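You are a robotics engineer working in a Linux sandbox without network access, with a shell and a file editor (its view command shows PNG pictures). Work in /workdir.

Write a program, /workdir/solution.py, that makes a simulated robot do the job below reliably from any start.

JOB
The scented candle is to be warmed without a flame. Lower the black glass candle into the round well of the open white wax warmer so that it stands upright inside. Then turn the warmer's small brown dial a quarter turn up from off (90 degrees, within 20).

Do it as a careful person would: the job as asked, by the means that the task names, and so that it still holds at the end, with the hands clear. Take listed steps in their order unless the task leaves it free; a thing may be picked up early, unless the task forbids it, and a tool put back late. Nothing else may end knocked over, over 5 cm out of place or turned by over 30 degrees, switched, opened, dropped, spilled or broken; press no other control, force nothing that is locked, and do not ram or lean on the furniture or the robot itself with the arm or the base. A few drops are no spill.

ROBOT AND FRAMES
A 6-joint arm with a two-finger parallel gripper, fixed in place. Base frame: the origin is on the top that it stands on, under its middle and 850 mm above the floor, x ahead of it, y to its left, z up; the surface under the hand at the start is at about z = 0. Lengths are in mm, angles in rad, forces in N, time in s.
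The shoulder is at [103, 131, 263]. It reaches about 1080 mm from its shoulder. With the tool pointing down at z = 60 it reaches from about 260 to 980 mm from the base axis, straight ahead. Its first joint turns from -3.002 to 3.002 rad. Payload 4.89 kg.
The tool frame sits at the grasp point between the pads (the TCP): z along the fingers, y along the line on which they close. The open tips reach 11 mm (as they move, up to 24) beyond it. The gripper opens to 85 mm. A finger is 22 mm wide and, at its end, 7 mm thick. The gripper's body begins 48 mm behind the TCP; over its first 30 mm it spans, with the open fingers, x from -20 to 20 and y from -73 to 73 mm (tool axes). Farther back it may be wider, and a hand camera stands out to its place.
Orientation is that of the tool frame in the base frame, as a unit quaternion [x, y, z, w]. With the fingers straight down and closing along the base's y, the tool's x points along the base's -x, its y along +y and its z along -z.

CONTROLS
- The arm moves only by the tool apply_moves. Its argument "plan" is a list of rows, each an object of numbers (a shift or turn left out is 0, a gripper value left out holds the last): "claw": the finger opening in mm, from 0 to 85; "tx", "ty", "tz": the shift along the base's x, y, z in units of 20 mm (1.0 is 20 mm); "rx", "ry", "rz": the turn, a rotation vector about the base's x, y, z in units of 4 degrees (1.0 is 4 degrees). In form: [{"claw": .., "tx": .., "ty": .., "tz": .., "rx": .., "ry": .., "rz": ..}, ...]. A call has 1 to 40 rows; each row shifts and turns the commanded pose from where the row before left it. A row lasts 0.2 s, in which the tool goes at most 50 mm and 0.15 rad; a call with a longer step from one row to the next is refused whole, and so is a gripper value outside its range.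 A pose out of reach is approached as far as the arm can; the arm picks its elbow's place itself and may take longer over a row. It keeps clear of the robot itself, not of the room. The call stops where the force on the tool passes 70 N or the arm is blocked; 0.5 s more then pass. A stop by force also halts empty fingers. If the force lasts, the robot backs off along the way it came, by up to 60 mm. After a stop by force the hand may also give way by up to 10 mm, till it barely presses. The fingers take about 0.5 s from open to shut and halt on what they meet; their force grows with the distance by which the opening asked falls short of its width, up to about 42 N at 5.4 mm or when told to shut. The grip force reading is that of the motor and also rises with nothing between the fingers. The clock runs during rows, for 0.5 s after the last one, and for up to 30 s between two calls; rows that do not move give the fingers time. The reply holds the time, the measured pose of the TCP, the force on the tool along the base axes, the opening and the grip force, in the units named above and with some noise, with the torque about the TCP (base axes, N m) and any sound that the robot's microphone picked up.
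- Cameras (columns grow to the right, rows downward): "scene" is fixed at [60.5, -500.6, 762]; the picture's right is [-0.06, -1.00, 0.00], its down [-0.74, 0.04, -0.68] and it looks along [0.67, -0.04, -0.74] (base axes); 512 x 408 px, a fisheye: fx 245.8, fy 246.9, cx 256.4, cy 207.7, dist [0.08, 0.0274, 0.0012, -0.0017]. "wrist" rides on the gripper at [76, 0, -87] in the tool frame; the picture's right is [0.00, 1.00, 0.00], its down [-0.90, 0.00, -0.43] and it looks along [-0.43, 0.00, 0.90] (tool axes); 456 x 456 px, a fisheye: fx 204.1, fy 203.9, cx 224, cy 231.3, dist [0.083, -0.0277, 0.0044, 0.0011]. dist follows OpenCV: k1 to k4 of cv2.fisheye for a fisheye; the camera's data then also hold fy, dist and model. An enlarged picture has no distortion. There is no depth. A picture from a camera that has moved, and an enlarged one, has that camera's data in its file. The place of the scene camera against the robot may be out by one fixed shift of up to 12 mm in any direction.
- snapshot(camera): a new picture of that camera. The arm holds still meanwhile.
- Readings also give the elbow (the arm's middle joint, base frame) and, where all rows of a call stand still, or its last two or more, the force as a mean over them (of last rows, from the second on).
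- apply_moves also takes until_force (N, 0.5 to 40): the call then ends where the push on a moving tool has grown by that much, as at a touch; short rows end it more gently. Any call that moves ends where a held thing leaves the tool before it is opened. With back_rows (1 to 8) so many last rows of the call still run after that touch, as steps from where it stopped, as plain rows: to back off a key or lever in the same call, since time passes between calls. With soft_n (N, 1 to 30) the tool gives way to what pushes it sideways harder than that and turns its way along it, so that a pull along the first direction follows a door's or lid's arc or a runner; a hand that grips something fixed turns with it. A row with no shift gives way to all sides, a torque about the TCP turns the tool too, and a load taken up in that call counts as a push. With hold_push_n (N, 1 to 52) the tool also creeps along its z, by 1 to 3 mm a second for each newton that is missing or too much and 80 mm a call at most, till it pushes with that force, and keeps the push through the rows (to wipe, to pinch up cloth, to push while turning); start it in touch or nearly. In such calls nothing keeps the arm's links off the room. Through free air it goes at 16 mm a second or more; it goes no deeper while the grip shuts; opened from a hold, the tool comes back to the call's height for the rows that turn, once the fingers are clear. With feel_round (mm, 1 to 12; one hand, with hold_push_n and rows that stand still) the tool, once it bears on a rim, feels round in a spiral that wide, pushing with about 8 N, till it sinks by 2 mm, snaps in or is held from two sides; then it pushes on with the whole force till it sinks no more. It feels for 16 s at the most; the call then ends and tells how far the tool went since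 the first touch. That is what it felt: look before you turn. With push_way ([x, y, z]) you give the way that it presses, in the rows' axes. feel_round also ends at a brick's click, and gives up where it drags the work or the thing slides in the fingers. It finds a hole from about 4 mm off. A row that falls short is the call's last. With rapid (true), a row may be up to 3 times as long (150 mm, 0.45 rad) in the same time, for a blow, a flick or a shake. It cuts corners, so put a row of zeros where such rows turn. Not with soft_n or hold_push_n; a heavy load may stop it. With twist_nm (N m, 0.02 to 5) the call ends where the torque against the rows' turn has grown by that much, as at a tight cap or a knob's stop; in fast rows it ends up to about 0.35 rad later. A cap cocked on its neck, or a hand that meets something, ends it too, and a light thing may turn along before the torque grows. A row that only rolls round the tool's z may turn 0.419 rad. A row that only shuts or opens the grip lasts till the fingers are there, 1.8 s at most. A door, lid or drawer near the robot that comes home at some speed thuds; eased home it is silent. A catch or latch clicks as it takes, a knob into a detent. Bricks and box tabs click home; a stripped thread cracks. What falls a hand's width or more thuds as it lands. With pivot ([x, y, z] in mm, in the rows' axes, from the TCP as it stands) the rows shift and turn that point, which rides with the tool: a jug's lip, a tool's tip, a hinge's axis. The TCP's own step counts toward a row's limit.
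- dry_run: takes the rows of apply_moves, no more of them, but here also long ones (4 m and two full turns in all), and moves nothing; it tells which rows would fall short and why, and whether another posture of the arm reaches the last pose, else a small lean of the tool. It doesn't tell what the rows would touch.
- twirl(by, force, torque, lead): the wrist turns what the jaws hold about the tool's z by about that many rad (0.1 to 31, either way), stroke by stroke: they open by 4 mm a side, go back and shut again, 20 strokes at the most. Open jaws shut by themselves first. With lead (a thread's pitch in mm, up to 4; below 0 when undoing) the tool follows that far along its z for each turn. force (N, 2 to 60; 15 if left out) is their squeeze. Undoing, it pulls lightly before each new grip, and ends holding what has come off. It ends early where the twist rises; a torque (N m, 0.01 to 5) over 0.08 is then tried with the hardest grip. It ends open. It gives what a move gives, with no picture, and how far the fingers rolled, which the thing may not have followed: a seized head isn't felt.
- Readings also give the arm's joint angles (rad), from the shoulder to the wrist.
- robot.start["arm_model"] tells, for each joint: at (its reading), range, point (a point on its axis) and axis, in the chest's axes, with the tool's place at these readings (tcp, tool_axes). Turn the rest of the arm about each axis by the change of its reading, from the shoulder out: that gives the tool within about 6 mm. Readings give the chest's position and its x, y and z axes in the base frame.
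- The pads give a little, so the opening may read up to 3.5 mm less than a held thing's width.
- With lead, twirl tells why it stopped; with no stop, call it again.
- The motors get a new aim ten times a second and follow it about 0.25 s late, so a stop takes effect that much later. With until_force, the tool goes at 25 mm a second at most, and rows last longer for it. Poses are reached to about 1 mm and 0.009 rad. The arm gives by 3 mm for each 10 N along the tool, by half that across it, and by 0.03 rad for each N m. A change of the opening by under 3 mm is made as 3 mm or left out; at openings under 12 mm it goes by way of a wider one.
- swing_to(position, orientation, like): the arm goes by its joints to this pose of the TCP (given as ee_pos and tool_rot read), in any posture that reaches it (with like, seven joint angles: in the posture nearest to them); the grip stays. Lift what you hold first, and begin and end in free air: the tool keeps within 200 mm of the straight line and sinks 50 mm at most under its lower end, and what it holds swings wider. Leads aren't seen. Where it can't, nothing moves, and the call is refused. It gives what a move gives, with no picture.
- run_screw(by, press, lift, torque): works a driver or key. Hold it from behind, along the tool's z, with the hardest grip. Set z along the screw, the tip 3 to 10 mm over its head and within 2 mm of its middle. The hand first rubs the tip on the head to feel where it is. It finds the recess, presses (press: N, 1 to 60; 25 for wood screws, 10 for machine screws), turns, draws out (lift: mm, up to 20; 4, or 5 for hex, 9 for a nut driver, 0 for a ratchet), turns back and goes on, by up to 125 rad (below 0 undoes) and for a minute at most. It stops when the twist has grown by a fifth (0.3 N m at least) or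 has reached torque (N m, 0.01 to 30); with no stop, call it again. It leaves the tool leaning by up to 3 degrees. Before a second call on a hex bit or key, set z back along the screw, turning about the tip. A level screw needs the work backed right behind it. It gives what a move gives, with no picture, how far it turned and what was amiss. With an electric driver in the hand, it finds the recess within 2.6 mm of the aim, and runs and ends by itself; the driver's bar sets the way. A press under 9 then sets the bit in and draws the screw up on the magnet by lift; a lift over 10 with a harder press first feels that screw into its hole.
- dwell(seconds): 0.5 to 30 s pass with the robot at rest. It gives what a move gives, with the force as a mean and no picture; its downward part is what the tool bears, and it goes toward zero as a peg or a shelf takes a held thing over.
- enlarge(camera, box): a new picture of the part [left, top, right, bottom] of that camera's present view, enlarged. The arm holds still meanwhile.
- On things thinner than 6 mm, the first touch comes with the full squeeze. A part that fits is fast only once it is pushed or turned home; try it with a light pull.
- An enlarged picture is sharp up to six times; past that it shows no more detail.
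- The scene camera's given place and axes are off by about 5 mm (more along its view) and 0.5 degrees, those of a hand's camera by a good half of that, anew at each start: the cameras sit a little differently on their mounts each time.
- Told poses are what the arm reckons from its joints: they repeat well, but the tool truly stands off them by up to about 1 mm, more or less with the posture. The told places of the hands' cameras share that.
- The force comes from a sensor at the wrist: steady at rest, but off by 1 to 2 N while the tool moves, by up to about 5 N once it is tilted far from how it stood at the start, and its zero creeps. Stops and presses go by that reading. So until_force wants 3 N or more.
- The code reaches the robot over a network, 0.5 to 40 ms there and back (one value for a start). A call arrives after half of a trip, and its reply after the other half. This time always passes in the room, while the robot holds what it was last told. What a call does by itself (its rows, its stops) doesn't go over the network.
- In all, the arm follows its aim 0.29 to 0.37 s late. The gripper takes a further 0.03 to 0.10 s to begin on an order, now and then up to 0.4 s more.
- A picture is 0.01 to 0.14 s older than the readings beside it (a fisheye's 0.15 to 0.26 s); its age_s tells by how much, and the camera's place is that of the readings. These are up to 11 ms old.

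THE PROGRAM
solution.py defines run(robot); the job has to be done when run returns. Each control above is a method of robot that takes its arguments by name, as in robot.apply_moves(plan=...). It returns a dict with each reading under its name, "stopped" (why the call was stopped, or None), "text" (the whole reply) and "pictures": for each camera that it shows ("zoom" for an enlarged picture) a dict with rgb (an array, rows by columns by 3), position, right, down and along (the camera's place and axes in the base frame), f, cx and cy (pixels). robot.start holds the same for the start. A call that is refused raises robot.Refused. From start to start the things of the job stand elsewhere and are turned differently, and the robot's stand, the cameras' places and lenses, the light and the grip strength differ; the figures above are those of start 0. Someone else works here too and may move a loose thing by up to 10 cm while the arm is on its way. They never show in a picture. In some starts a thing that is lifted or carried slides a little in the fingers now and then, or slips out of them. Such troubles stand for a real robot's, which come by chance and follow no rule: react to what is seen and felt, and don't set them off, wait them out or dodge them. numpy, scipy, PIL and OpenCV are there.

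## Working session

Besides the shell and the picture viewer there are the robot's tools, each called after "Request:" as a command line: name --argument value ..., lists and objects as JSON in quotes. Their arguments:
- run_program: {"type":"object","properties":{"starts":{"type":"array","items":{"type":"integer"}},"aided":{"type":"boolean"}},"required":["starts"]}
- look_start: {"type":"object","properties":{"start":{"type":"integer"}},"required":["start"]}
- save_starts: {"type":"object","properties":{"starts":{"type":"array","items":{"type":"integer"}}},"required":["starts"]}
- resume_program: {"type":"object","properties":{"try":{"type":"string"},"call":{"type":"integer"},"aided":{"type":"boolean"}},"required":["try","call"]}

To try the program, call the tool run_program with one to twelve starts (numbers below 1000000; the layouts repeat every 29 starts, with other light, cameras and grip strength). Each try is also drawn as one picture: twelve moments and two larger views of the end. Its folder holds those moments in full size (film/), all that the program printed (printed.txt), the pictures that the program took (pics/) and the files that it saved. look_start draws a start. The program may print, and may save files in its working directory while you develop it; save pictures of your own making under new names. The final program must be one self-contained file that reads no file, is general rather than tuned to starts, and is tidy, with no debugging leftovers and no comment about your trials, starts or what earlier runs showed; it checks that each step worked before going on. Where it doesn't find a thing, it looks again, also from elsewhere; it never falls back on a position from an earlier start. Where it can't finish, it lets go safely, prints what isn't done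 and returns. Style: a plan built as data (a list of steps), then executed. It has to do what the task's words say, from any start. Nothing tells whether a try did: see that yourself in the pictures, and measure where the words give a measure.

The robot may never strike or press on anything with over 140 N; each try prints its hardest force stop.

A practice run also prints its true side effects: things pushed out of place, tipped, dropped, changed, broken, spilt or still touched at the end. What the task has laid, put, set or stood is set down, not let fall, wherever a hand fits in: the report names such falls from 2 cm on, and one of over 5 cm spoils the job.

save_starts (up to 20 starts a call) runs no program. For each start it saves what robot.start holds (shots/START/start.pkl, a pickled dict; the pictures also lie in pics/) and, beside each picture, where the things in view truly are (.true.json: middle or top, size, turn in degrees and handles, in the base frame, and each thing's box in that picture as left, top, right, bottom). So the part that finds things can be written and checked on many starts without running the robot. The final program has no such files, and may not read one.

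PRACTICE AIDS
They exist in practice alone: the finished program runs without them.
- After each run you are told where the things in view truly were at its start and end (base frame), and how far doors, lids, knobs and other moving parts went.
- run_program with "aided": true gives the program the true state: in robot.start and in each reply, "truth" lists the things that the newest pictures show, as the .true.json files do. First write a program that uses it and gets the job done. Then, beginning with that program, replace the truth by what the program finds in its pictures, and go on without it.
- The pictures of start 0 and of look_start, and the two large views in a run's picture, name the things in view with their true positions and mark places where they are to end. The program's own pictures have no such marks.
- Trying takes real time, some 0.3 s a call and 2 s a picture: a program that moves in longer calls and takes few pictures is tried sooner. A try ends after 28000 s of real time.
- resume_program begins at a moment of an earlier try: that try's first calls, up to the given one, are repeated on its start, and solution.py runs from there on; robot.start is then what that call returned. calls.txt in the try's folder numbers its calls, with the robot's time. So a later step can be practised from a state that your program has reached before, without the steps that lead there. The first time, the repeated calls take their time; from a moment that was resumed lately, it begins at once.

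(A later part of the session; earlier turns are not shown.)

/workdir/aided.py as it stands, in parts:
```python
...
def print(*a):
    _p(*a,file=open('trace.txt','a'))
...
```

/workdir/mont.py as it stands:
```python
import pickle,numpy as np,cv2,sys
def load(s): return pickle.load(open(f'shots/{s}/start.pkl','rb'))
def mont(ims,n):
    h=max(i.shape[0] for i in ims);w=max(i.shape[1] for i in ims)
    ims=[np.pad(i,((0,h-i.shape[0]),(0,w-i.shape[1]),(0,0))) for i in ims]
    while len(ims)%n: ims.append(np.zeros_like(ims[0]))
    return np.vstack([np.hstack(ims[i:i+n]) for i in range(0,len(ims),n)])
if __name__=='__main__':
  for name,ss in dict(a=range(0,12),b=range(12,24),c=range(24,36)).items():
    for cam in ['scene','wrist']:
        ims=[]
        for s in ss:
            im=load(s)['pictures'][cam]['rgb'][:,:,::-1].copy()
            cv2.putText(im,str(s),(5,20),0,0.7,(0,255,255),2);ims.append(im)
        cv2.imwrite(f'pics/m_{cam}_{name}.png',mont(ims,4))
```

Request:
run_program --starts '[2,3,4,7,8,10,14,19,22,23,27,28]' --aided true

```text
start 2: the program ran to its end; ended at 57 s after 58 calls; force stops 0; side effects: none; picture: runs/006_start2/film.png
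truly, at the start (base frame, mm): scented candle middle [299.0, -310.0, 39.0], turned -64.0 degrees; nail lamp thirty second button middle [544.0, 11.0, 98.0], slid to -0.0 (shut 0.0, open 4.0); day cream jar middle [651.0, 61.0, 624.0], turned -45.0 degrees; nail lamp sixty second button middle [583.0, -29.0, 98.0], slid to -0.0 (shut 0.0, open 4.0); wax warmer lid middle [698.0, -98.0, 172.0], turned to 88.0 degrees (shut 0.0, open 88.0); clay mask tube middle [591.0, 101.0, 660.0], turned 141.0 degrees; cotton buds box middle [536.0, 171.0, 643.0], turned -47.0 degrees; nail lamp middle [583.0, 11.0, 48.0], turned -45.0 degrees; uv steriliser plug middle [607.0, 268.0, 150.0], turned -45.0 degrees; night cream jar middle [476.0, 233.0, 624.0], turned -47.0 degrees; nail lamp plug middle [776.0, 98.0, 150.0], turned -45.0 degrees; toothpaste tube middle [690.0, 5.0, 675.0], turned -50.0 degrees; uv steriliser start button middle [410.0, 85.0, 43.0], slid to -0.0 (shut 0.0, open 4.0); uv steriliser lid middle [402.0, 205.0, 64.0], turned to -0.0 degrees (shut 0.0, open 105.0); cotton pad pack middle [748.0, -32.0, 675.0], turned -45.0 degrees; nail tip stand middle [438.0, -56.0, 17.0], turned -45.0 degrees
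truly, at the end (base frame, mm): scented candle middle [744.0, -155.0, 99.0], turned 32.0 degrees; wax warmer dial middle [829.0, -220.0, 61.0], turned to 90.1 degrees (shut 0.0, open 180.0); wax warmer lid middle [698.0, -98.0, 172.0], turned to 88.0 degrees (shut 0.0, open 88.0); wax warmer middle [762.0, -180.0, 49.0], turned 38.0 degrees; wax warmer plug middle [946.0, -72.0, 150.0], turned -45.0 degrees; brush washer middle [897.0, -290.0, 63.0], turned -45.0 degrees; make-up brush middle [795.0, -393.0, 82.0], turned -45.0 degrees; brush washer start button middle [881.0, -338.0, 37.0], slid to -0.0 (shut 0.0, open 4.0); wax warmer cord middle [828.0, -68.0, 52.0]; make-up brush middle [755.0, -404.0, 82.0], turned -45.0 degrees; brush soap bottle pump middle [670.0, -383.0, 171.0], slid to -0.0 (shut 0.0, open 13.0); make-up brush middle [784.0, -433.0, 82.0], turned -45.0 degrees; brush washer plug middle [1074.0, -199.0, 150.0], turned -45.0 degrees; brush pot middle [778.0, -410.0, 43.0], turned -45.0 degrees; brush soap bottle middle [675.0, -378.0, 73.0], turned -45.0 degrees; brush washer cord middle [1028.0, -211.0, 29.0]
truly, parts that move: nail lamp thirty second button slides from 0 (shut) to 4 (open) mm: -0 at the start, -0 to -0 on the way, -0 at the end; nail lamp sixty second button slides from 0 (shut) to 4 (open) mm: -0 at the start, -0 to -0 on the way, -0 at the end; wax warmer lid turns from 0 (shut) to 88 (open) degrees: 88 at the start, 88 to 88 on the way, 88 at the end; uv steriliser start button slides from 0 (shut) to 4 (open) mm: -0 at the start, -0 to -0 on the way, -0 at the end; uv steriliser lid turns from 0 (shut) to 105 (open) degrees: -0 at the start, -0 to -0 on the way, -0 at the end; brush soap bottle pump slides from 0 (shut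) to 13 (open) mm: -0 at the start, -0 to -0 on the way, -0 at the end; wax warmer dial turns from 0 (shut) to 180 (open) degrees: 0 at the start, 0 to 90.1 on the way, 90.1 at the end; brush washer start button slides from 0 (shut) to 4 (open) mm: -0 at the start, -0 to -0 on the way, -0 at the end

start 3: the program ran to its end; ended at 51 s after 53 calls; force stops 0; side effects: none; picture: runs/006_start3/film.png
truly, at the start (base frame, mm): scented candle middle [396.0, -520.0, 39.0], turned 107.0 degrees; wax pot top [827.0, -210.0, 60.0], turned -39.0 degrees; wax warmer dial middle [784.0, -308.0, 61.0], turned to 0.0 degrees (shut 0.0, open 180.0); nail polish bottle middle [470.0, -187.0, 38.0], turned -45.0 degrees; nail polish bottle middle [449.0, -166.0, 38.0], turned -25.0 degrees; nail polish bottle middle [495.0, -212.0, 38.0], turned -35.0 degrees; nail polish bottle middle [424.0, -141.0, 38.0], turned -35.0 degrees; nail polish bottle middle [520.0, -237.0, 38.0], turned -25.0 degrees; nail polish bottle middle [400.0, -117.0, 38.0], turned -45.0 degrees; nail lamp thirty second button middle [579.0, -24.0, 98.0], slid to -0.0 (shut 0.0, open 4.0); nail tip stand middle [545.0, -162.0, 17.0], turned -45.0 degrees; nail tip stand middle [474.0, -92.0, 17.0], turned -45.0 degrees; cleaning tablet middle [533.0, -295.0, 7.0], turned -45.0 degrees; cleaning tablet middle [554.0, -316.0, 7.0], turned -45.0 degrees; mouth guard middle [594.0, -276.0, 10.0], turned -45.0 degrees; mouth guard dish middle [576.0, -293.0, 6.0], turned -45.0 degrees
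truly, at the end (base frame, mm): scented candle middle [828.0, -210.0, 99.0], turned 113.0 degrees; wax pot top [828.0, -211.0, 60.0], turned -39.0 degrees; wax warmer dial middle [785.0, -309.0, 61.0], turned to 90.0 degrees (shut 0.0, open 180.0); brush soap bottle pump middle [706.0, -418.0, 171.0], slid to -0.0 (shut 0.0, open 13.0); make-up brush middle [830.0, -428.0, 82.0], turned -45.0 degrees; make-up brush middle [790.0, -440.0, 82.0], turned -45.0 degrees; wax warmer lid middle [874.0, -154.0, 172.0], turned to 88.0 degrees (shut 0.0, open 88.0); wax warmer middle [809.0, -234.0, 49.0], turned -39.0 degrees; brush soap bottle middle [711.0, -413.0, 73.0], turned -45.0 degrees; make-up brush middle [820.0, -468.0, 82.0], turned -45.0 degrees; brush pot middle [813.0, -445.0, 43.0], turned -45.0 degrees; soaking cup middle [658.0, -375.0, 35.0], turned -45.0 degrees; brush washer middle [933.0, -326.0, 63.0], turned -45.0 degrees; rinsing cup middle [690.0, -463.0, 30.0], turned -45.0 degrees; mouth guard middle [594.0, -276.0, 10.0], turned -45.0 degrees; wax warmer plug middle [982.0, -107.0, 150.0], turned -45.0 degrees
truly, parts that move: wax warmer dial turns from 0 (shut) to 180 (open) degrees: 0 at the start, 0 to 90 on the way, 90 at the end; nail lamp thirty second button slides from 0 (shut) to 4 (open) mm: -0 at the start, -0 to -0 on the way, -0 at the end; brush soap bottle pump slides from 0 (shut) to 13 (open) mm: -0 at the start, -0 to -0 on the way, -0 at the end; nail lamp sixty second button slides from 0 (shut) to 4 (open) mm: -0 at the start, -0 to -0 on the way, -0 at the end; wax warmer lid turns from 0 (shut) to 88 (open) degrees: 88 at the start, 88 to 88 on the way, 88 at the end; brush washer start button slides from 0 (shut) to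 4 (open) mm: -0 at the start, -0 to -0 on the way, -0 at the end; top bench drawer slides from 0 (shut) to 400 (open) mm: 0 at the start, 0 to 0 on the way, 0 at the end

start 4: the program ran to its end; ended at 51 s after 58 calls; force stops 0; side effects: none; picture: runs/006_start4/film.png
truly, at the start (base frame, mm): scented candle middle [519.0, -403.0, 39.0], turned 104.0 degrees; wax pot top [806.0, -169.0, 60.0], turned -45.0 degrees; wax warmer dial middle [753.0, -262.0, 61.0], turned to 0.0 degrees (shut 0.0, open 180.0); nail lamp sixty second button middle [619.0, -64.0, 98.0], slid to -0.0 (shut 0.0, open 4.0); wax warmer lid middle [858.0, -118.0, 172.0], turned to 88.0 degrees (shut 0.0, open 88.0); nail lamp thirty second button middle [579.0, -24.0, 98.0], slid to -0.0 (shut 0.0, open 4.0); brush soap bottle pump middle [706.0, -418.0, 171.0], slid to -0.0 (shut 0.0, open 13.0); nail lamp middle [619.0, -24.0, 48.0], turned -45.0 degrees; nail lamp plug middle [812.0, 63.0, 150.0], turned -45.0 degrees; nail tip stand middle [545.0, -162.0, 17.0], turned -45.0 degrees; nail polish bottle middle [520.0, -237.0, 38.0], turned -25.0 degrees; nail polish bottle middle [495.0, -212.0, 38.0], turned -35.0 degrees; wax warmer middle [785.0, -190.0, 49.0], turned -45.0 degrees; nail polish bottle middle [470.0, -187.0, 38.0], turned -45.0 degrees; mouth guard middle [594.0, -276.0, 10.0], turned -45.0 degrees; nail polish bottle middle [449.0, -166.0, 38.0], turned -25.0 degrees
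truly, at the end (base frame, mm): scented candle middle [807.0, -169.0, 99.0], turned 106.0 degrees; wax pot top [806.0, -170.0, 60.0], turned -45.0 degrees; wax warmer dial middle [753.0, -262.0, 61.0], turned to 90.4 degrees (shut 0.0, open 180.0); brush soap bottle pump middle [706.0, -418.0, 171.0], slid to -0.0 (shut 0.0, open 13.0); wax warmer lid middle [858.0, -118.0, 172.0], turned to 88.0 degrees (shut 0.0, open 88.0); wax warmer middle [785.0, -191.0, 49.0], turned -45.0 degrees; make-up brush middle [790.0, -440.0, 82.0], turned -45.0 degrees; make-up brush middle [830.0, -428.0, 82.0], turned -45.0 degrees; brush soap bottle middle [711.0, -413.0, 73.0], turned -45.0 degrees; soaking cup middle [658.0, -375.0, 35.0], turned -45.0 degrees; make-up brush middle [820.0, -468.0, 82.0], turned -45.0 degrees; mouth guard middle [594.0, -276.0, 10.0], turned -45.0 degrees; brush pot middle [813.0, -445.0, 43.0], turned -45.0 degrees; brush washer middle [933.0, -326.0, 63.0], turned -45.0 degrees; nail lamp sixty second button middle [619.0, -64.0, 98.0], slid to -0.0 (shut 0.0, open 4.0); mouth guard dish middle [576.0, -293.0, 6.0], turned -45.0 degrees
truly, parts that move: wax warmer dial turns from 0 (shut) to 180 (open) degrees: 0 at the start, 0 to 90.4 on the way, 90.4 at the end; nail lamp sixty second button slides from 0 (shut) to 4 (open) mm: -0 at the start, -0 to -0 on the way, -0 at the end; wax warmer lid turns from 0 (shut) to 88 (open) degrees: 88 at the start, 88 to 88 on the way, 88 at the end; nail lamp thirty second button slides from 0 (shut) to 4 (open) mm: -0 at the start, -0 to -0 on the way, -0 at the end; brush soap bottle pump slides from 0 (shut) to 13 (open) mm: -0 at the start, -0 to -0 on the way, -0 at the end; top bench drawer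 slides from 0 (shut) to 400 (open) mm: 0 at the start, 0 to 0 on the way, 0 at the end; brush washer start button slides from 0 (shut) to 4 (open) mm: -0 at the start, -0 to -0 on the way, -0 at the end

start 7: the program ran to its end; ended at 30 s after 31 calls; force stops 0; side effects: none; picture: runs/006_start7/film.png
truly, at the start (base frame, mm): scented candle middle [217.0, -255.0, 39.0], turned 162.0 degrees; wax warmer dial middle [718.0, -227.0, 61.0], turned to 0.0 degrees (shut 0.0, open 180.0); uv steriliser lid middle [402.0, 204.0, 64.0], turned to -0.0 degrees (shut 0.0, open 105.0); uv steriliser start button middle [410.0, 85.0, 43.0], slid to -0.0 (shut 0.0, open 4.0); uv steriliser middle [388.0, 190.0, 29.0], turned -45.0 degrees; nail lamp thirty second button middle [544.0, 11.0, 98.0], slid to -0.0 (shut 0.0, open 4.0); uv steriliser plug middle [607.0, 267.0, 150.0], turned -45.0 degrees; pocket comb middle [315.0, 60.0, 7.0], turned -45.0 degrees; ultrasonic cleaner start button middle [194.0, 304.0, 78.0], slid to -0.0 (shut 0.0, open 4.0); tweezers middle [255.0, 57.0, 8.0], turned -45.0 degrees; grooming tray middle [283.0, 28.0, 6.0], turned -45.0 degrees; tongue scraper middle [255.0, -3.0, 7.0], turned -45.0 degrees; nail lamp middle [583.0, 11.0, 48.0], turned -45.0 degrees; spectacles middle [163.0, 198.0, 13.0], turned -45.0 degrees; ultrasonic cleaner lid middle [201.0, 399.0, 114.0], turned to -0.0 degrees (shut 0.0, open 105.0); nail polish bottle middle [364.0, -81.0, 38.0], turned -45.0 degrees
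truly, at the end (base frame, mm): scented candle middle [279.0, -272.0, 39.0], turned 162.0 degrees; wax warmer dial middle [718.0, -227.0, 61.0], turned to 0.0 degrees (shut 0.0, open 180.0); nail polish bottle middle [435.0, -152.0, 38.0], turned -45.0 degrees; nail polish bottle middle [414.0, -131.0, 38.0], turned -25.0 degrees; nail polish bottle middle [460.0, -177.0, 38.0], turned -35.0 degrees; nail polish bottle middle [389.0, -106.0, 38.0], turned -35.0 degrees; nail polish bottle middle [484.0, -202.0, 38.0], turned -25.0 degrees; nail polish bottle middle [364.0, -81.0, 38.0], turned -45.0 degrees; cleaning tablet middle [497.0, -260.0, 7.0], turned -45.0 degrees; cleaning tablet middle [518.0, -281.0, 7.0], turned -45.0 degrees; mouth guard dish middle [541.0, -258.0, 6.0], turned -45.0 degrees; nail tip stand middle [509.0, -127.0, 17.0], turned -45.0 degrees; nail tip stand middle [438.0, -57.0, 17.0], turned -45.0 degrees; mouth guard middle [559.0, -240.0, 10.0], turned -45.0 degrees; tongue scraper middle [255.0, -3.0, 7.0], turned -45.0 degrees; grooming tray middle [283.0, 28.0, 6.0], turned -45.0 degrees
truly, parts that move: wax warmer dial turns from 0 (shut) to 180 (open) degrees: 0 at the start, 0 to 0 on the way, 0 at the end; uv steriliser lid turns from 0 (shut) to 105 (open) degrees: -0 at the start, -0 to -0 on the way, -0 at the end; uv steriliser start button slides from 0 (shut) to 4 (open) mm: -0 at the start, -0 to -0 on the way, -0 at the end; nail lamp thirty second button slides from 0 (shut) to 4 (open) mm: -0 at the start, -0 to -0 on the way, -0 at the end; ultrasonic cleaner start button slides from 0 (shut) to 4 (open) mm: -0 at the start, -0 to -0 on the way, -0 at the end; ultrasonic cleaner lid turns from 0 (shut) to 105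 (open) degrees: -0 at the start, -0 to -0 on the way, -0 at the end; brush soap bottle pump slides from 0 (shut) to 13 (open) mm: -0 at the start, -0 to -0 on the way, -0 at the end; wax warmer lid turns from 0 (shut) to 88 (open) degrees: 88 at the start, 88 to 88 on the way, 88 at the end
STOP lift

start 8: the program ran to its end; ended at 45 s after 53 calls; force stops 0; side effects: none; picture: runs/006_start8/film.png
truly, at the start (base frame, mm): scented candle middle [383.0, -232.0, 39.0], turned 77.0 degrees; wax pot top [803.0, -198.0, 60.0], turned -60.0 degrees; wax warmer dial middle [727.0, -274.0, 61.0], turned to 0.0 degrees (shut 0.0, open 180.0); brush soap bottle pump middle [706.0, -418.0, 171.0], slid to -0.0 (shut 0.0, open 13.0); serum bottle middle [811.0, -120.0, 655.0], turned -40.0 degrees; toothpaste tube middle [725.0, -30.0, 675.0], turned -50.0 degrees; day cream jar middle [686.0, 26.0, 624.0], turned -45.0 degrees; cotton pad pack middle [783.0, -68.0, 675.0], turned -45.0 degrees; nail lamp sixty second button middle [619.0, -64.0, 98.0], slid to -0.0 (shut 0.0, open 4.0); wax warmer lid middle [866.0, -162.0, 172.0], turned to 88.0 degrees (shut 0.0, open 88.0); clay mask tube middle [627.0, 66.0, 660.0], turned 141.0 degrees; nail lamp thirty second button middle [579.0, -24.0, 98.0], slid to -0.0 (shut 0.0, open 4.0); nail polish bottle middle [520.0, -237.0, 38.0], turned -25.0 degrees; nail polish bottle middle [495.0, -212.0, 38.0], turned -35.0 degrees; mouthwash bottle middle [869.0, -167.0, 700.0], turned 140.0 degrees; mouth guard middle [594.0, -276.0, 10.0], turned -45.0 degrees
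truly, at the end (base frame, mm): scented candle middle [804.0, -198.0, 99.0], turned 57.0 degrees; wax pot top [803.0, -198.0, 60.0], turned -60.0 degrees; wax warmer dial middle [727.0, -274.0, 61.0], turned to 90.0 degrees (shut 0.0, open 180.0); brush soap bottle pump middle [706.0, -418.0, 171.0], slid to -0.0 (shut 0.0, open 13.0); wax warmer lid middle [866.0, -162.0, 172.0], turned to 88.0 degrees (shut 0.0, open 88.0); wax warmer middle [777.0, -213.0, 49.0], turned -60.0 degrees; brush soap bottle middle [711.0, -413.0, 73.0], turned -45.0 degrees; make-up brush middle [790.0, -440.0, 82.0], turned -45.0 degrees; make-up brush middle [830.0, -428.0, 82.0], turned -45.0 degrees; soaking cup middle [658.0, -375.0, 35.0], turned -45.0 degrees; mouth guard middle [594.0, -276.0, 10.0], turned -45.0 degrees; make-up brush middle [820.0, -468.0, 82.0], turned -45.0 degrees; mouth guard dish middle [576.0, -293.0, 6.0], turned -45.0 degrees; brush pot middle [813.0, -445.0, 43.0], turned -45.0 degrees; cleaning tablet middle [575.0, -337.0, 7.0], turned -45.0 degrees; nail lamp sixty second button middle [619.0, -64.0, 98.0], slid to -0.0 (shut 0.0, open 4.0)
truly, parts that move: wax warmer dial turns from 0 (shut) to 180 (open) degrees: 0 at the start, 0 to 90 on the way, 90 at the end; brush soap bottle pump slides from 0 (shut) to 13 (open) mm: -0 at the start, -0 to -0 on the way, -0 at the end; nail lamp sixty second button slides from 0 (shut) to 4 (open) mm: -0 at the start, -0 to -0 on the way, -0 at the end; wax warmer lid turns from 0 (shut) to 88 (open) degrees: 88 at the start, 88 to 88 on the way, 88 at the end; nail lamp thirty second button slides from 0 (shut) to 4 (open) mm: -0 at the start, -0 to -0 on the way, -0 at the end; brush washer start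 button slides from 0 (shut) to 4 (open) mm: -0 at the start, -0 to -0 on the way, -0 at the end

start 10: the program ran to its end; ended at 53 s after 58 calls; force stops 0; side effects: none; picture: runs/006_start10/film.png
truly, at the start (base frame, mm): scented candle middle [149.0, -281.0, 39.0], turned -137.0 degrees; wax pot top [735.0, -99.0, 60.0], turned -45.0 degrees; wax warmer dial middle [682.0, -191.0, 61.0], turned to 0.0 degrees (shut 0.0, open 180.0)
truly, at the end (base frame, mm): scented candle middle [735.0, -99.0, 99.0], turned -140.0 degrees; wax pot top [735.0, -99.0, 60.0], turned -45.0 degrees; wax warmer dial middle [682.0, -191.0, 61.0], turned to 90.1 degrees (shut 0.0, open 180.0); brush soap bottle pump middle [635.0, -348.0, 171.0], slid to -0.0 (shut 0.0, open 13.0); wax warmer lid middle [787.0, -47.0, 172.0], turned to 88.0 degrees (shut 0.0, open 88.0); wax warmer middle [714.0, -120.0, 49.0], turned -45.0 degrees; make-up brush middle [720.0, -369.0, 82.0], turned -45.0 degrees; make-up brush middle [759.0, -358.0, 82.0], turned -45.0 degrees; brush soap bottle middle [640.0, -343.0, 73.0], turned -45.0 degrees; soaking cup middle [587.0, -304.0, 35.0], turned -45.0 degrees; make-up brush middle [749.0, -398.0, 82.0], turned -45.0 degrees; mouth guard middle [523.0, -205.0, 10.0], turned -45.0 degrees; brush pot middle [743.0, -374.0, 43.0], turned -45.0 degrees; brush washer middle [862.0, -255.0, 63.0], turned -45.0 degrees; nail lamp sixty second button middle [548.0, 7.0, 98.0], slid to -0.0 (shut 0.0, open 4.0); mouth guard dish middle [506.0, -223.0, 6.0], turned -45.0 degrees
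truly, parts that move: wax warmer dial turns from 0 (shut) to 180 (open) degrees: 0 at the start, 0 to 90.1 on the way, 90.1 at the end; brush soap bottle pump slides from 0 (shut) to 13 (open) mm: -0 at the start, -0 to -0 on the way, -0 at the end; wax warmer lid turns from 0 (shut) to 88 (open) degrees: 88 at the start, 88 to 88 on the way, 88 at the end; nail lamp sixty second button slides from 0 (shut) to 4 (open) mm: -0 at the start, -0 to -0 on the way, -0 at the end; brush washer start button slides from 0 (shut) to 4 (open) mm: -0 at the start, -0 to -0 on the way, -0 at the end

start 14: the program ran to its end; ended at 25 s after 26 calls; force stops 0; side effects: candle was dropped, not set down; scented candle was let fall 5 cm into its place; picture: runs/006_start14/film.png
truly, at the start (base frame, mm): scented candle middle [308.0, -270.0, 39.0], turned 132.0 degrees; wax pot top [726.0, -126.0, 60.0], turned -29.0 degrees; wax warmer dial middle [700.0, -230.0, 61.0], turned to 0.0 degrees (shut 0.0, open 180.0); brush soap bottle pump middle [635.0, -348.0, 171.0], slid to -0.0 (shut 0.0, open 13.0); brush soap bottle middle [640.0, -343.0, 73.0], turned -45.0 degrees; make-up brush middle [720.0, -369.0, 82.0], turned -45.0 degrees; soaking cup middle [587.0, -304.0, 35.0], turned -45.0 degrees; make-up brush middle [749.0, -398.0, 82.0], turned -45.0 degrees; make-up brush middle [759.0, -358.0, 82.0], turned -45.0 degrees; rinsing cup middle [619.0, -392.0, 30.0], turned -45.0 degrees; cleaning tablet middle [504.0, -266.0, 7.0], turned -45.0 degrees; cleaning tablet middle [483.0, -245.0, 7.0], turned -45.0 degrees; cleaning tablet middle [462.0, -224.0, 7.0], turned -45.0 degrees; nail polish bottle middle [449.0, -166.0, 38.0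], turned -25.0 degrees; mouth guard middle [523.0, -205.0, 10.0], turned -45.0 degrees; mouth guard dish middle [506.0, -223.0, 6.0], turned -45.0 degrees
truly, at the end (base frame, mm): scented candle middle [333.0, -295.0, 39.0], turned 126.0 degrees; wax pot top [726.0, -126.0, 60.0], turned -29.0 degrees; wax warmer dial middle [700.0, -230.0, 61.0], turned to 0.0 degrees (shut 0.0, open 180.0); nail polish bottle middle [424.0, -141.0, 38.0], turned -35.0 degrees; nail polish bottle middle [449.0, -166.0, 38.0], turned -25.0 degrees; nail polish bottle middle [400.0, -117.0, 38.0], turned -45.0 degrees; cleaning tablet middle [462.0, -224.0, 7.0], turned -45.0 degrees; nail polish bottle middle [378.0, -95.0, 38.0], turned -25.0 degrees; cleaning tablet middle [483.0, -245.0, 7.0], turned -45.0 degrees; nail polish bottle middle [354.0, -71.0, 38.0], turned -35.0 degrees; cleaning tablet middle [504.0, -266.0, 7.0], turned -45.0 degrees; mouth guard dish middle [506.0, -223.0, 6.0], turned -45.0 degrees; nail polish bottle middle [329.0, -46.0, 38.0], turned -45.0 degrees; mouth guard middle [523.0, -205.0, 10.0], turned -45.0 degrees; nail tip stand middle [474.0, -92.0, 17.0], turned -45.0 degrees; brush soap bottle pump middle [635.0, -348.0, 171.0], slid to -0.0 (shut 0.0, open 13.0)
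truly, parts that move: wax warmer dial turns from 0 (shut) to 180 (open) degrees: 0 at the start, 0 to 0 on the way, 0 at the end; brush soap bottle pump slides from 0 (shut) to 13 (open) mm: -0 at the start, -0 to -0 on the way, -0 at the end; wax warmer lid turns from 0 (shut) to 88 (open) degrees: 88 at the start, 88 to 88 on the way, 88 at the end; brush washer start button slides from 0 (shut) to 4 (open) mm: -0 at the start, -0 to -0 on the way, -0 at the end; nail lamp sixty second button slides from 0 (shut) to 4 (open) mm: -0 at the start, -0 to -0 on the way, -0 at the end; top bench drawer slides from 0 (shut) to 400 (open) mm: 0 at the start, 0 to 0 on the way, 0 at the end
STOP lift

start 19: the program ran to its end; ended at 28 s after 26 calls; force stops 0; side effects: none; picture: runs/006_start19/film.png
truly, at the start (base frame, mm): scented candle middle [419.0, -308.0, 39.0], turned 140.0 degrees; wax pot top [745.0, -195.0, 60.0], turned -118.0 degrees; wax warmer dial middle [641.0, -171.0, 61.0], turned to 0.0 degrees (shut 0.0, open 180.0); brush soap bottle pump middle [670.0, -383.0, 171.0], slid to -0.0 (shut 0.0, open 13.0); brush soap bottle middle [675.0, -378.0, 73.0], turned -45.0 degrees; cleaning tablet middle [540.0, -302.0, 7.0], turned -45.0 degrees; cleaning tablet middle [518.0, -281.0, 7.0], turned -45.0 degrees; cleaning tablet middle [497.0, -260.0, 7.0], turned -45.0 degrees; soaking cup middle [622.0, -339.0, 35.0], turned -45.0 degrees; nail polish bottle middle [484.0, -202.0, 38.0], turned -25.0 degrees; mouth guard dish middle [541.0, -258.0, 6.0], turned -45.0 degrees; rinsing cup middle [654.0, -428.0, 30.0], turned -45.0 degrees; nail polish bottle middle [460.0, -177.0, 38.0], turned -35.0 degrees; mouth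 guard middle [559.0, -240.0, 10.0], turned -45.0 degrees; make-up brush middle [755.0, -405.0, 82.0], turned -45.0 degrees; nail polish bottle middle [435.0, -152.0, 38.0], turned -45.0 degrees
truly, at the end (base frame, mm): scented candle middle [421.0, -310.0, 39.0], turned 146.0 degrees; wax pot top [745.0, -195.0, 60.0], turned -118.0 degrees; wax warmer dial middle [641.0, -171.0, 61.0], turned to 0.0 degrees (shut 0.0, open 180.0); cleaning tablet middle [497.0, -260.0, 7.0], turned -45.0 degrees; nail polish bottle middle [484.0, -202.0, 38.0], turned -25.0 degrees; cleaning tablet middle [518.0, -281.0, 7.0], turned -45.0 degrees; nail polish bottle middle [460.0, -177.0, 38.0], turned -35.0 degrees; cleaning tablet middle [540.0, -302.0, 7.0], turned -45.0 degrees; nail polish bottle middle [435.0, -152.0, 38.0], turned -45.0 degrees; mouth guard dish middle [541.0, -258.0, 6.0], turned -45.0 degrees; mouth guard middle [559.0, -240.0, 10.0], turned -45.0 degrees; nail polish bottle middle [414.0, -131.0, 38.0], turned -25.0 degrees; soaking cup middle [622.0, -339.0, 35.0], turned -45.0 degrees; nail polish bottle middle [389.0, -106.0, 38.0], turned -35.0 degrees; brush soap bottle pump middle [670.0, -383.0, 171.0], slid to -0.0 (shut 0.0, open 13.0); nail tip stand middle [509.0, -127.0, 17.0], turned -45.0 degrees
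truly, parts that move: wax warmer dial turns from 0 (shut) to 180 (open) degrees: 0 at the start, 0 to 0 on the way, 0 at the end; brush soap bottle pump slides from 0 (shut) to 13 (open) mm: -0 at the start, -0 to -0 on the way, -0 at the end; wax warmer lid turns from 0 (shut) to 88 (open) degrees: 87.3 at the start, 87.3 to 87.3 on the way, 87.3 at the end; nail lamp sixty second button slides from 0 (shut) to 4 (open) mm: -0 at the start, -0 to -0 on the way, -0 at the end; nail lamp thirty second button slides from 0 (shut) to 4 (open) mm: -0 at the start, -0 to -0 on the way, -0 at the end
STOP lift

start 22: the program ran to its end; ended at 52 s after 53 calls; force stops 0; side effects: none; picture: runs/006_start22/film.png
truly, at the start (base frame, mm): scented candle middle [479.0, -526.0, 39.0], turned 20.0 degrees; wax pot top [772.0, -164.0, 60.0], turned -120.0 degrees; wax warmer dial middle [669.0, -136.0, 61.0], turned to 0.0 degrees (shut 0.0, open 180.0); brush soap bottle pump middle [670.0, -383.0, 171.0], slid to -0.0 (shut 0.0, open 13.0); nail polish bottle middle [484.0, -202.0, 38.0], turned -25.0 degrees; nail polish bottle middle [460.0, -177.0, 38.0], turned -35.0 degrees; cleaning tablet middle [497.0, -260.0, 7.0], turned -45.0 degrees; nail polish bottle middle [435.0, -152.0, 38.0], turned -45.0 degrees; cleaning tablet middle [518.0, -281.0, 7.0], turned -45.0 degrees; cleaning tablet middle [540.0, -302.0, 7.0], turned -45.0 degrees; nail polish bottle middle [414.0, -131.0, 38.0], turned -25.0 degrees; mouth guard dish middle [541.0, -258.0, 6.0], turned -45.0 degrees; mouth guard middle [559.0, -240.0, 10.0], turned -45.0 degrees; soaking cup middle [622.0, -339.0, 35.0], turned -45.0 degrees; nail polish bottle middle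 [389.0, -106.0, 38.0], turned -35.0 degrees; brush soap bottle middle [675.0, -378.0, 73.0], turned -45.0 degrees
truly, at the end (base frame, mm): scented candle middle [772.0, -165.0, 99.0], turned -55.0 degrees; wax pot top [772.0, -164.0, 60.0], turned -121.0 degrees; wax warmer dial middle [669.0, -136.0, 61.0], turned to 89.4 degrees (shut 0.0, open 180.0); nail lamp sixty second button middle [583.0, -29.0, 98.0], slid to -0.0 (shut 0.0, open 4.0); wax warmer lid middle [835.0, -201.0, 172.0], turned to 88.0 degrees (shut 0.0, open 88.0); wax warmer middle [746.0, -149.0, 49.0], turned -121.0 degrees; nail lamp thirty second button middle [544.0, 11.0, 98.0], slid to -0.0 (shut 0.0, open 4.0); nail lamp middle [583.0, 11.0, 48.0], turned -45.0 degrees; mouth guard middle [559.0, -240.0, 10.0], turned -45.0 degrees; nail tip stand middle [509.0, -127.0, 17.0], turned -45.0 degrees; brush soap bottle pump middle [670.0, -383.0, 171.0], slid to -0.0 (shut 0.0, open 13.0); nail polish bottle middle [484.0, -202.0, 38.0], turned -25.0 degrees; mouth guard dish middle [541.0, -258.0, 6.0], turned -45.0 degrees; wax warmer cord middle [894.0, -174.0, 66.0]; soaking cup middle [622.0, -339.0, 35.0], turned -45.0 degrees; nail polish bottle middle [460.0, -177.0, 38.0], turned -35.0 degrees
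truly, parts that move: wax warmer dial turns from 0 (shut) to 180 (open) degrees: 0 at the start, 0 to 89.4 on the way, 89.4 at the end; brush soap bottle pump slides from 0 (shut) to 13 (open) mm: -0 at the start, -0 to -0 on the way, -0 at the end; wax warmer lid turns from 0 (shut) to 88 (open) degrees: 88 at the start, 88 to 88 on the way, 88 at the end; nail lamp sixty second button slides from 0 (shut) to 4 (open) mm: -0 at the start, -0 to -0 on the way, -0 at the end; nail lamp thirty second button slides from 0 (shut) to 4 (open) mm: -0 at the start, -0 to -0 on the way, -0 at the end; brush washer start button slides from 0 (shut) to 4 (open) mm: -0 at the start, -0 to -0 on the way, -0 at the end

start 23: the program ran to its end; ended at 57 s after 58 calls; force stops 0; side effects: none; picture: runs/006_start23/film.png
truly, at the start (base frame, mm): scented candle middle [330.0, -351.0, 39.0], turned -22.0 degrees; wax pot top [819.0, -200.0, 60.0], turned -128.0 degrees; wax warmer dial middle [720.0, -160.0, 61.0], turned to 0.0 degrees (shut 0.0, open 180.0); uv steriliser lid middle [438.0, 169.0, 64.0], turned to -0.0 degrees (shut 0.0, open 105.0); uv steriliser start button middle [445.0, 50.0, 43.0], slid to -0.0 (shut 0.0, open 4.0); uv steriliser middle [423.0, 155.0, 29.0], turned -45.0 degrees; ultrasonic cleaner start button middle [229.0, 269.0, 78.0], slid to -0.0 (shut 0.0, open 4.0); night cream jar middle [511.0, 198.0, 624.0], turned -47.0 degrees; uv steriliser plug middle [642.0, 232.0, 150.0], turned -45.0 degrees; pocket comb middle [350.0, 25.0, 7.0], turned -45.0 degrees; tooth picks box middle [445.0, 242.0, 645.0], turned 136.0 degrees; dental floss box middle [395.0, 288.0, 635.0], turned -50.0 degrees; ultrasonic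 cleaner lid middle [237.0, 364.0, 114.0], turned to -0.0 degrees (shut 0.0, open 105.0); tweezers middle [290.0, 21.0, 8.0], turned -45.0 degrees; dental floss box middle [471.0, 270.0, 635.0], turned -41.0 degrees; spectacles middle [198.0, 163.0, 13.0], turned -45.0 degrees
truly, at the end (base frame, mm): scented candle middle [818.0, -200.0, 99.0], turned -108.0 degrees; wax pot top [819.0, -201.0, 60.0], turned -127.0 degrees; wax warmer dial middle [720.0, -161.0, 61.0], turned to 90.8 degrees (shut 0.0, open 180.0); nail lamp sixty second button middle [619.0, -64.0, 98.0], slid to -0.0 (shut 0.0, open 4.0); wax warmer lid middle [877.0, -245.0, 172.0], turned to 88.0 degrees (shut 0.0, open 88.0); wax warmer middle [795.0, -183.0, 49.0], turned -127.0 degrees; nail lamp thirty second button middle [579.0, -24.0, 98.0], slid to -0.0 (shut 0.0, open 4.0); nail lamp middle [619.0, -24.0, 48.0], turned -45.0 degrees; nail lamp plug middle [812.0, 63.0, 150.0], turned -45.0 degrees; mouth guard middle [594.0, -276.0, 10.0], turned -45.0 degrees; nail tip stand middle [545.0, -162.0, 17.0], turned -45.0 degrees; brush soap bottle pump middle [706.0, -418.0, 171.0], slid to -0.0 (shut 0.0, open 13.0); wax warmer plug middle [982.0, -107.0, 150.0], turned -45.0 degrees; wax warmer cord middle [932.0, -200.0, 46.0]; nail lamp cord middle [765.0, 48.0, 29.0]; nail polish bottle middle [520.0, -237.0, 38.0], turned -25.0 degrees
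truly, parts that move: wax warmer dial turns from 0 (shut) to 180 (open) degrees: 0 at the start, 0 to 90.8 on the way, 90.8 at the end; uv steriliser lid turns from 0 (shut) to 105 (open) degrees: -0 at the start, -0 to -0 on the way, -0 at the end; uv steriliser start button slides from 0 (shut) to 4 (open) mm: -0 at the start, -0 to -0 on the way, -0 at the end; ultrasonic cleaner start button slides from 0 (shut) to 4 (open) mm: -0 at the start, -0 to -0 on the way, -0 at the end; ultrasonic cleaner lid turns from 0 (shut) to 105 (open) degrees: -0 at the start, -0 to -0 on the way, -0 at the end; brush soap bottle pump slides from 0 (shut) to 13 (open) mm: -0 at the start, -0 to -0 on the way, -0 at the end; wax warmer lid turns from 0 (shut) to 88 (open) degrees: 88 at the start, 88 to 88 on the way, 88 at the end; nail lamp sixty second button slides from 0 (shut) to 4 (open) mm: -0 at the start, -0 to -0 on the way, -0 at the end

start 27: the program ran to its end; ended at 50 s after 53 calls; force stops 0; side effects: none; picture: runs/006_start27/film.png
truly, at the start (base frame, mm): scented candle middle [192.0, -290.0, 39.0], turned -77.0 degrees; wax pot top [770.0, -191.0, 60.0], turned -115.0 degrees; wax warmer dial middle [665.0, -174.0, 61.0], turned to 0.0 degrees (shut 0.0, open 180.0); brush soap bottle pump middle [670.0, -383.0, 171.0], slid to -0.0 (shut 0.0, open 13.0); cleaning tablet middle [518.0, -281.0, 7.0], turned -45.0 degrees; cleaning tablet middle [540.0, -302.0, 7.0], turned -45.0 degrees; cleaning tablet middle [497.0, -259.0, 7.0], turned -45.0 degrees; brush soap bottle middle [675.0, -378.0, 73.0], turned -45.0 degrees; nail polish bottle middle [484.0, -201.0, 38.0], turned -25.0 degrees; soaking cup middle [622.0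, -339.0, 35.0], turned -45.0 degrees; rinsing cup middle [654.0, -428.0, 30.0], turned -45.0 degrees; nail polish bottle middle [460.0, -177.0, 38.0], turned -35.0 degrees; mouth guard dish middle [541.0, -258.0, 6.0], turned -45.0 degrees
truly, at the end (base frame, mm): scented candle middle [771.0, -191.0, 99.0], turned -146.0 degrees; wax warmer dial middle [665.0, -174.0, 61.0], turned to 90.2 degrees (shut 0.0, open 180.0); wax warmer lid middle [837.0, -222.0, 172.0], turned to 88.0 degrees (shut 0.0, open 88.0); wax warmer middle [743.0, -179.0, 49.0], turned -115.0 degrees; nail lamp sixty second button middle [583.0, -29.0, 98.0], slid to -0.0 (shut 0.0, open 4.0); brush soap bottle pump middle [670.0, -383.0, 171.0], slid to -0.0 (shut 0.0, open 13.0); mouth guard middle [559.0, -240.0, 10.0], turned -45.0 degrees; soaking cup middle [622.0, -339.0, 35.0], turned -45.0 degrees; nail lamp thirty second button middle [544.0, 11.0, 98.0], slid to -0.0 (shut 0.0, open 4.0); brush soap bottle middle [675.0, -378.0, 73.0], turned -45.0 degrees; nail tip stand middle [509.0, -127.0, 17.0], turned -45.0 degrees; mouth guard dish middle [541.0, -258.0, 6.0], turned -45.0 degrees; nail lamp middle [583.0, 11.0, 48.0], turned -45.0 degrees; nail polish bottle middle [484.0, -201.0, 38.0], turned -25.0 degrees; make-up brush middle [755.0, -404.0, 82.0], turned -45.0 degrees; cleaning tablet middle [518.0, -281.0, 7.0], turned -45.0 degrees
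truly, parts that move: wax warmer dial turns from 0 (shut) to 180 (open) degrees: 0 at the start, 0 to 90.2 on the way, 90.2 at the end; brush soap bottle pump slides from 0 (shut) to 13 (open) mm: -0 at the start, -0 to -0 on the way, -0 at the end; wax warmer lid turns from 0 (shut) to 88 (open) degrees: 88 at the start, 88 to 88 on the way, 88 at the end; nail lamp sixty second button slides from 0 (shut) to 4 (open) mm: -0 at the start, -0 to -0 on the way, -0 at the end; brush washer start button slides from 0 (shut) to 4 (open) mm: -0 at the start, -0 to -0 on the way, -0 at the end; nail lamp thirty second button slides from 0 (shut) to 4 (open) mm: -0 at the start, -0 to -0 on the way, -0 at the end

start 28: the program ran to its end; ended at 50 s after 58 calls; force stops 0; side effects: none; picture: runs/006_start28/film.png
truly, at the start (base frame, mm): scented candle middle [405.0, -341.0, 39.0], turned 10.0 degrees; wax pot top [711.0, -116.0, 60.0], turned -31.0 degrees; wax warmer dial middle [682.0, -219.0, 61.0], turned to 0.0 degrees (shut 0.0, open 180.0); nail polish bottle middle [424.0, -141.0, 38.0], turned -35.0 degrees; nail polish bottle middle [449.0, -166.0, 38.0], turned -25.0 degrees; nail polish bottle middle [400.0, -117.0, 38.0], turned -45.0 degrees; nail polish bottle middle [378.0, -95.0, 38.0], turned -25.0 degrees; nail lamp sixty second button middle [548.0, 7.0, 98.0], slid to -0.0 (shut 0.0, open 4.0); nail lamp thirty second button middle [508.0, 46.0, 98.0], slid to -0.0 (shut 0.0, open 4.0); nail polish bottle middle [354.0, -71.0, 38.0], turned -35.0 degrees; nail tip stand middle [474.0, -92.0, 17.0], turned -45.0 degrees; cleaning tablet middle [462.0, -224.0, 7.0], turned -45.0 degrees; nail polish bottle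 middle [329.0, -46.0, 38.0], turned -45.0 degrees; brush soap bottle pump middle [635.0, -348.0, 171.0], slid to -0.0 (shut 0.0, open 13.0); mouth guard middle [523.0, -205.0, 10.0], turned -45.0 degrees; cleaning tablet middle [483.0, -245.0, 7.0], turned -45.0 degrees
truly, at the end (base frame, mm): scented candle middle [712.0, -116.0, 99.0], turned 28.0 degrees; wax pot top [711.0, -117.0, 60.0], turned -31.0 degrees; wax warmer dial middle [682.0, -219.0, 61.0], turned to 90.4 degrees (shut 0.0, open 180.0); brush soap bottle pump middle [635.0, -348.0, 171.0], slid to -0.0 (shut 0.0, open 13.0); wax warmer lid middle [748.0, -54.0, 172.0], turned to 88.0 degrees (shut 0.0, open 88.0); make-up brush middle [720.0, -369.0, 82.0], turned -45.0 degrees; wax warmer middle [696.0, -142.0, 49.0], turned -31.0 degrees; make-up brush middle [759.0, -358.0, 82.0], turned -45.0 degrees; brush soap bottle middle [640.0, -343.0, 73.0], turned -45.0 degrees; soaking cup middle [587.0, -304.0, 35.0], turned -45.0 degrees; make-up brush middle [749.0, -398.0, 82.0], turned -45.0 degrees; brush pot middle [743.0, -374.0, 43.0], turned -45.0 degrees; brush washer start button middle [845.0, -303.0, 37.0], slid to -0.0 (shut 0.0, open 4.0); mouth guard middle [523.0, -205.0, 10.0], turned -45.0 degrees; brush washer middle [862.0, -255.0, 63.0], turned -45.0 degrees; rinsing cup middle [619.0, -392.0, 30.0], turned -45.0 degrees
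truly, parts that move: wax warmer dial turns from 0 (shut) to 180 (open) degrees: 0 at the start, 0 to 90.4 on the way, 90.4 at the end; nail lamp sixty second button slides from 0 (shut) to 4 (open) mm: -0 at the start, -0 to -0 on the way, -0 at the end; nail lamp thirty second button slides from 0 (shut) to 4 (open) mm: -0 at the start, -0 to -0 on the way, -0 at the end; brush soap bottle pump slides from 0 (shut) to 13 (open) mm: -0 at the start, -0 to -0 on the way, -0 at the end; wax warmer lid turns from 0 (shut) to 88 (open) degrees: 88 at the start, 88 to 88 on the way, 88 at the end; brush washer start button slides from 0 (shut) to 4 (open) mm: -0 at the start, -0 to -0 on the way, -0 at the end
```

```bash
cd /workdir; for s in 7 14 19; do echo == $s; grep -A14 ' c62' runs/006_start$s/trace.txt | grep -v -e chest -e elbow -e joint -e tool_rot| cut -c1-170; grep lost runs/006_start$s/trace.txt; done; cat > data.py <<'E'
import pickle,glob,numpy as np,cv2
from mont import mont
def runs(pat='runs/00[56]_start*'):
    out={}
    for d in sorted(glob.glob(pat)):
        try: L=pickle.load(open(d+'/log.pkl','rb'))
        except Exception: continue
        if len(L)>3: out[d.split('/')[1]]=L
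    return out
def show(items,fn,n,scale=1):
    ims=[]
    for lab,im in items:
        im=np.ascontiguousarray(im[:,:,::-1]).astype(np.uint8)
        if scale!=1: im=cv2.resize(im,None,fx=scale,fy=scale,interpolation=cv2.INTER_AREA)
        cv2.putText(im,lab,(3,13),0,0.45,(0,255,255),1); ims.append(im)
    cv2.imwrite(fn,mont(ims,n))
E
python - <<'E'
from data import *
R=runs()
show([(k+e['tag'],e['pic']['rgb']) for k in('006_start7','006_start14','006_start19') for e in R[k] if e['tag'] in('c200','grip','lost','lost2')],'pics/m.png',4,0.7)
for k,L in R.items():
    print(k,[(e['tag'],round(e['arm']['ee_pos'][2]-e['T']['scented candle']['centre'][2])) for e in L if e['tag'] in('grip','lift','Wc','nearc','over','over155')], 'moved',np.round(np.array([e for e in L if e['tag']=='c62'][0]['T']['scented candle']['centre'])-L[0]['T']['scented candle']['centre'])[:2])
E
```

```text
== 7
   c62 t 22.4 C [289.0, -279.0, 39.0] 0 P [771.0, -134.0, 60.0] dial 0.0
go None -> [289.3, -279.2, 61.8] [0.8, 0.2, 0.5] 70.6 37.5 None
   grip t 24.1 C [289.0, -279.0, 39.0] 0 P [771.0, -134.0, 60.0] dial 0.0
go [ 289. -279.  260.] -> [289.0, -279.0, 193.4] [-0.5, 0.2, -0.3] 0.0 27.2 stopped in row 5: the held thing left the tool; the commanded pose is now the measured one
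STOP time: 25.7
ee_pos: [289.0, -279.0, 193.4]
force: [-0.5, 0.2, -0.3]
moment: [-0.01, -0.07, 0.0]
gripper_width: 0.0
gripper_force: 27.2
   lost t 25.7 C [279.0, -272.0, 39.0] 0 P [771.0, -134.0, 60.0] dial 0.0
   lost2 t 25.7 C [279.0, -272.0, 39.0] 0 P [771.0, -134.0, 60.0] dial 0.0
   lost3 t 29.6 C [279.0, -272.0, 39.0] 0 P [771.0, -134.0, 60.0] dial 0.0
== 14
   c62 t 17.7 C [308.0, -270.0, 39.0] 0 P [726.0, -126.0, 60.0] dial 0.0
go None -> [308.3, -269.6, 61.9] [-0.6, 0.6, 0.1] 71.0 39.0 None
   grip t 19.4 C [309.0, -270.0, 39.0] 0 P [726.0, -126.0, 60.0] dial 0.0
go [ 309. -270.  260.] -> [308.9, -270.0, 226.6] [-0.3, -0.4, -0.5] 0.0 29.6 stopped in row 6: the held thing left the tool; the commanded pose is now the measured one
STOP time: 20.9
ee_pos: [308.9, -270.0, 226.6]
force: [-0.3, -0.4, -0.5]
moment: [0.07, -0.07, -0.01]
gripper_width: 0.0
gripper_force: 29.6
   lost t 20.9 C [333.0, -295.0, 39.0] 0 P [726.0, -126.0, 60.0] dial 0.0
   lost2 t 20.9 C [333.0, -295.0, 39.0] 0 P [726.0, -126.0, 60.0] dial 0.0
   lost3 t 25.0 C [333.0, -295.0, 39.0] 0 P [726.0, -126.0, 60.0] dial 0.0
== 19
   c62 t 20.8 C [419.0, -308.0, 39.0] 0 P [745.0, -195.0, 60.0] dial 0.0
go None -> [418.9, -308.4, 62.1] [0.7, -0.1, 0.3] 70.8 27.9 None
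   grip t 22.4 C [420.0, -308.0, 39.0] 0 P [745.0, -195.0, 60.0] dial 0.0
go [ 420. -308.  260.] -> [419.7, -307.5, 184.8] [0.0, -0.3, 0.2] 0.8 4.1 stopped in row 4: the held thing left the tool; the commanded pose is now the measured one
STOP time: 23.7
ee_pos: [419.7, -307.5, 184.8]
force: [0.0, -0.3, 0.2]
moment: [0.05, -0.01, -0.01]
gripper_width: 0.8
gripper_force: 4.1
   lost t 23.7 C [421.0, -310.0, 39.0] 0 P [745.0, -195.0, 60.0] dial 0.0
   lost2 t 23.7 C [421.0, -310.0, 39.0] 0 P [745.0, -195.0, 60.0] dial 0.0
   lost3 t 27.7 C [421.0, -310.0, 39.0] 0 P [745.0, -195.0, 60.0] dial 0.0
005_start1 [('grip', 24), ('lift', 23), ('Wc', 23), ('nearc', 24), ('over', 24), ('over155', 23)] moved [0. 0.]
005_start15 [('grip', 23), ('lift', 23), ('Wc', 24), ('nearc', 23), ('over', 24), ('over155', 23)] moved [11. 49.]
005_start17 [('grip', 24), ('lift', 25), ('Wc', 24), ('nearc', 24), ('over', 24), ('over155', 24)] moved [-66. -41.]
005_start21 [('grip', 23), ('lift', 24), ('Wc', 26), ('nearc', 26), ('over', 26), ('over155', 25)] moved [-49.  17.]
005_start26 [('grip', 24), ('lift', 24), ('Wc', 24), ('nearc', 24), ('over', 24), ('over155', 24)] moved [  2. -61.]
006_start10 [('grip', 23), ('lift', 22), ('Wc', 23), ('nearc', 23), ('over', 24), ('over155', 24)] moved [ 69. -33.]
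006_start14 [('grip', 23)] moved [0. 0.]
006_start19 [('grip', 23)] moved [0. 0.]
006_start2 [('grip', 23), ('lift', 23), ('Wc', 23), ('nearc', 24), ('over', 23), ('over155', 23)] moved [-78.  -9.]
006_start22 [('grip', 24), ('lift', 23), ('Wc', 23), ('nearc', 24), ('over', 24), ('over155', 24)] moved [0. 0.]
006_start23 [('grip', 24), ('lift', 24), ('Wc', 24), ('nearc', 24), ('over', 24), ('over155', 24)] moved [ 2. 74.]
006_start27 [('grip', 23), ('lift', 24), ('Wc', 24), ('nearc', 24), ('over', 24), ('over155', 23)] moved [0. 0.]
006_start28 [('grip', 24), ('lift', 23), ('Wc', 24), ('nearc', 23), ('over', 24), ('over155', 24)] moved [ 26. -93.]
006_start3 [('grip', 23), ('lift', 23), ('Wc', 23), ('nearc', 24), ('over', 23), ('over155', 23)] moved [0. 0.]
006_start4 [('grip', 23), ('lift', 23), ('Wc', 23), ('nearc', 24), ('over', 24), ('over155', 24)] moved [-39.  32.]
006_start7 [('grip', 23)] moved [ 72. -24.]
006_start8 [('grip', 23), ('lift', 24), ('Wc', 28), ('nearc', 28), ('over', 28), ('over155', 28)] moved [0. 0.]
```

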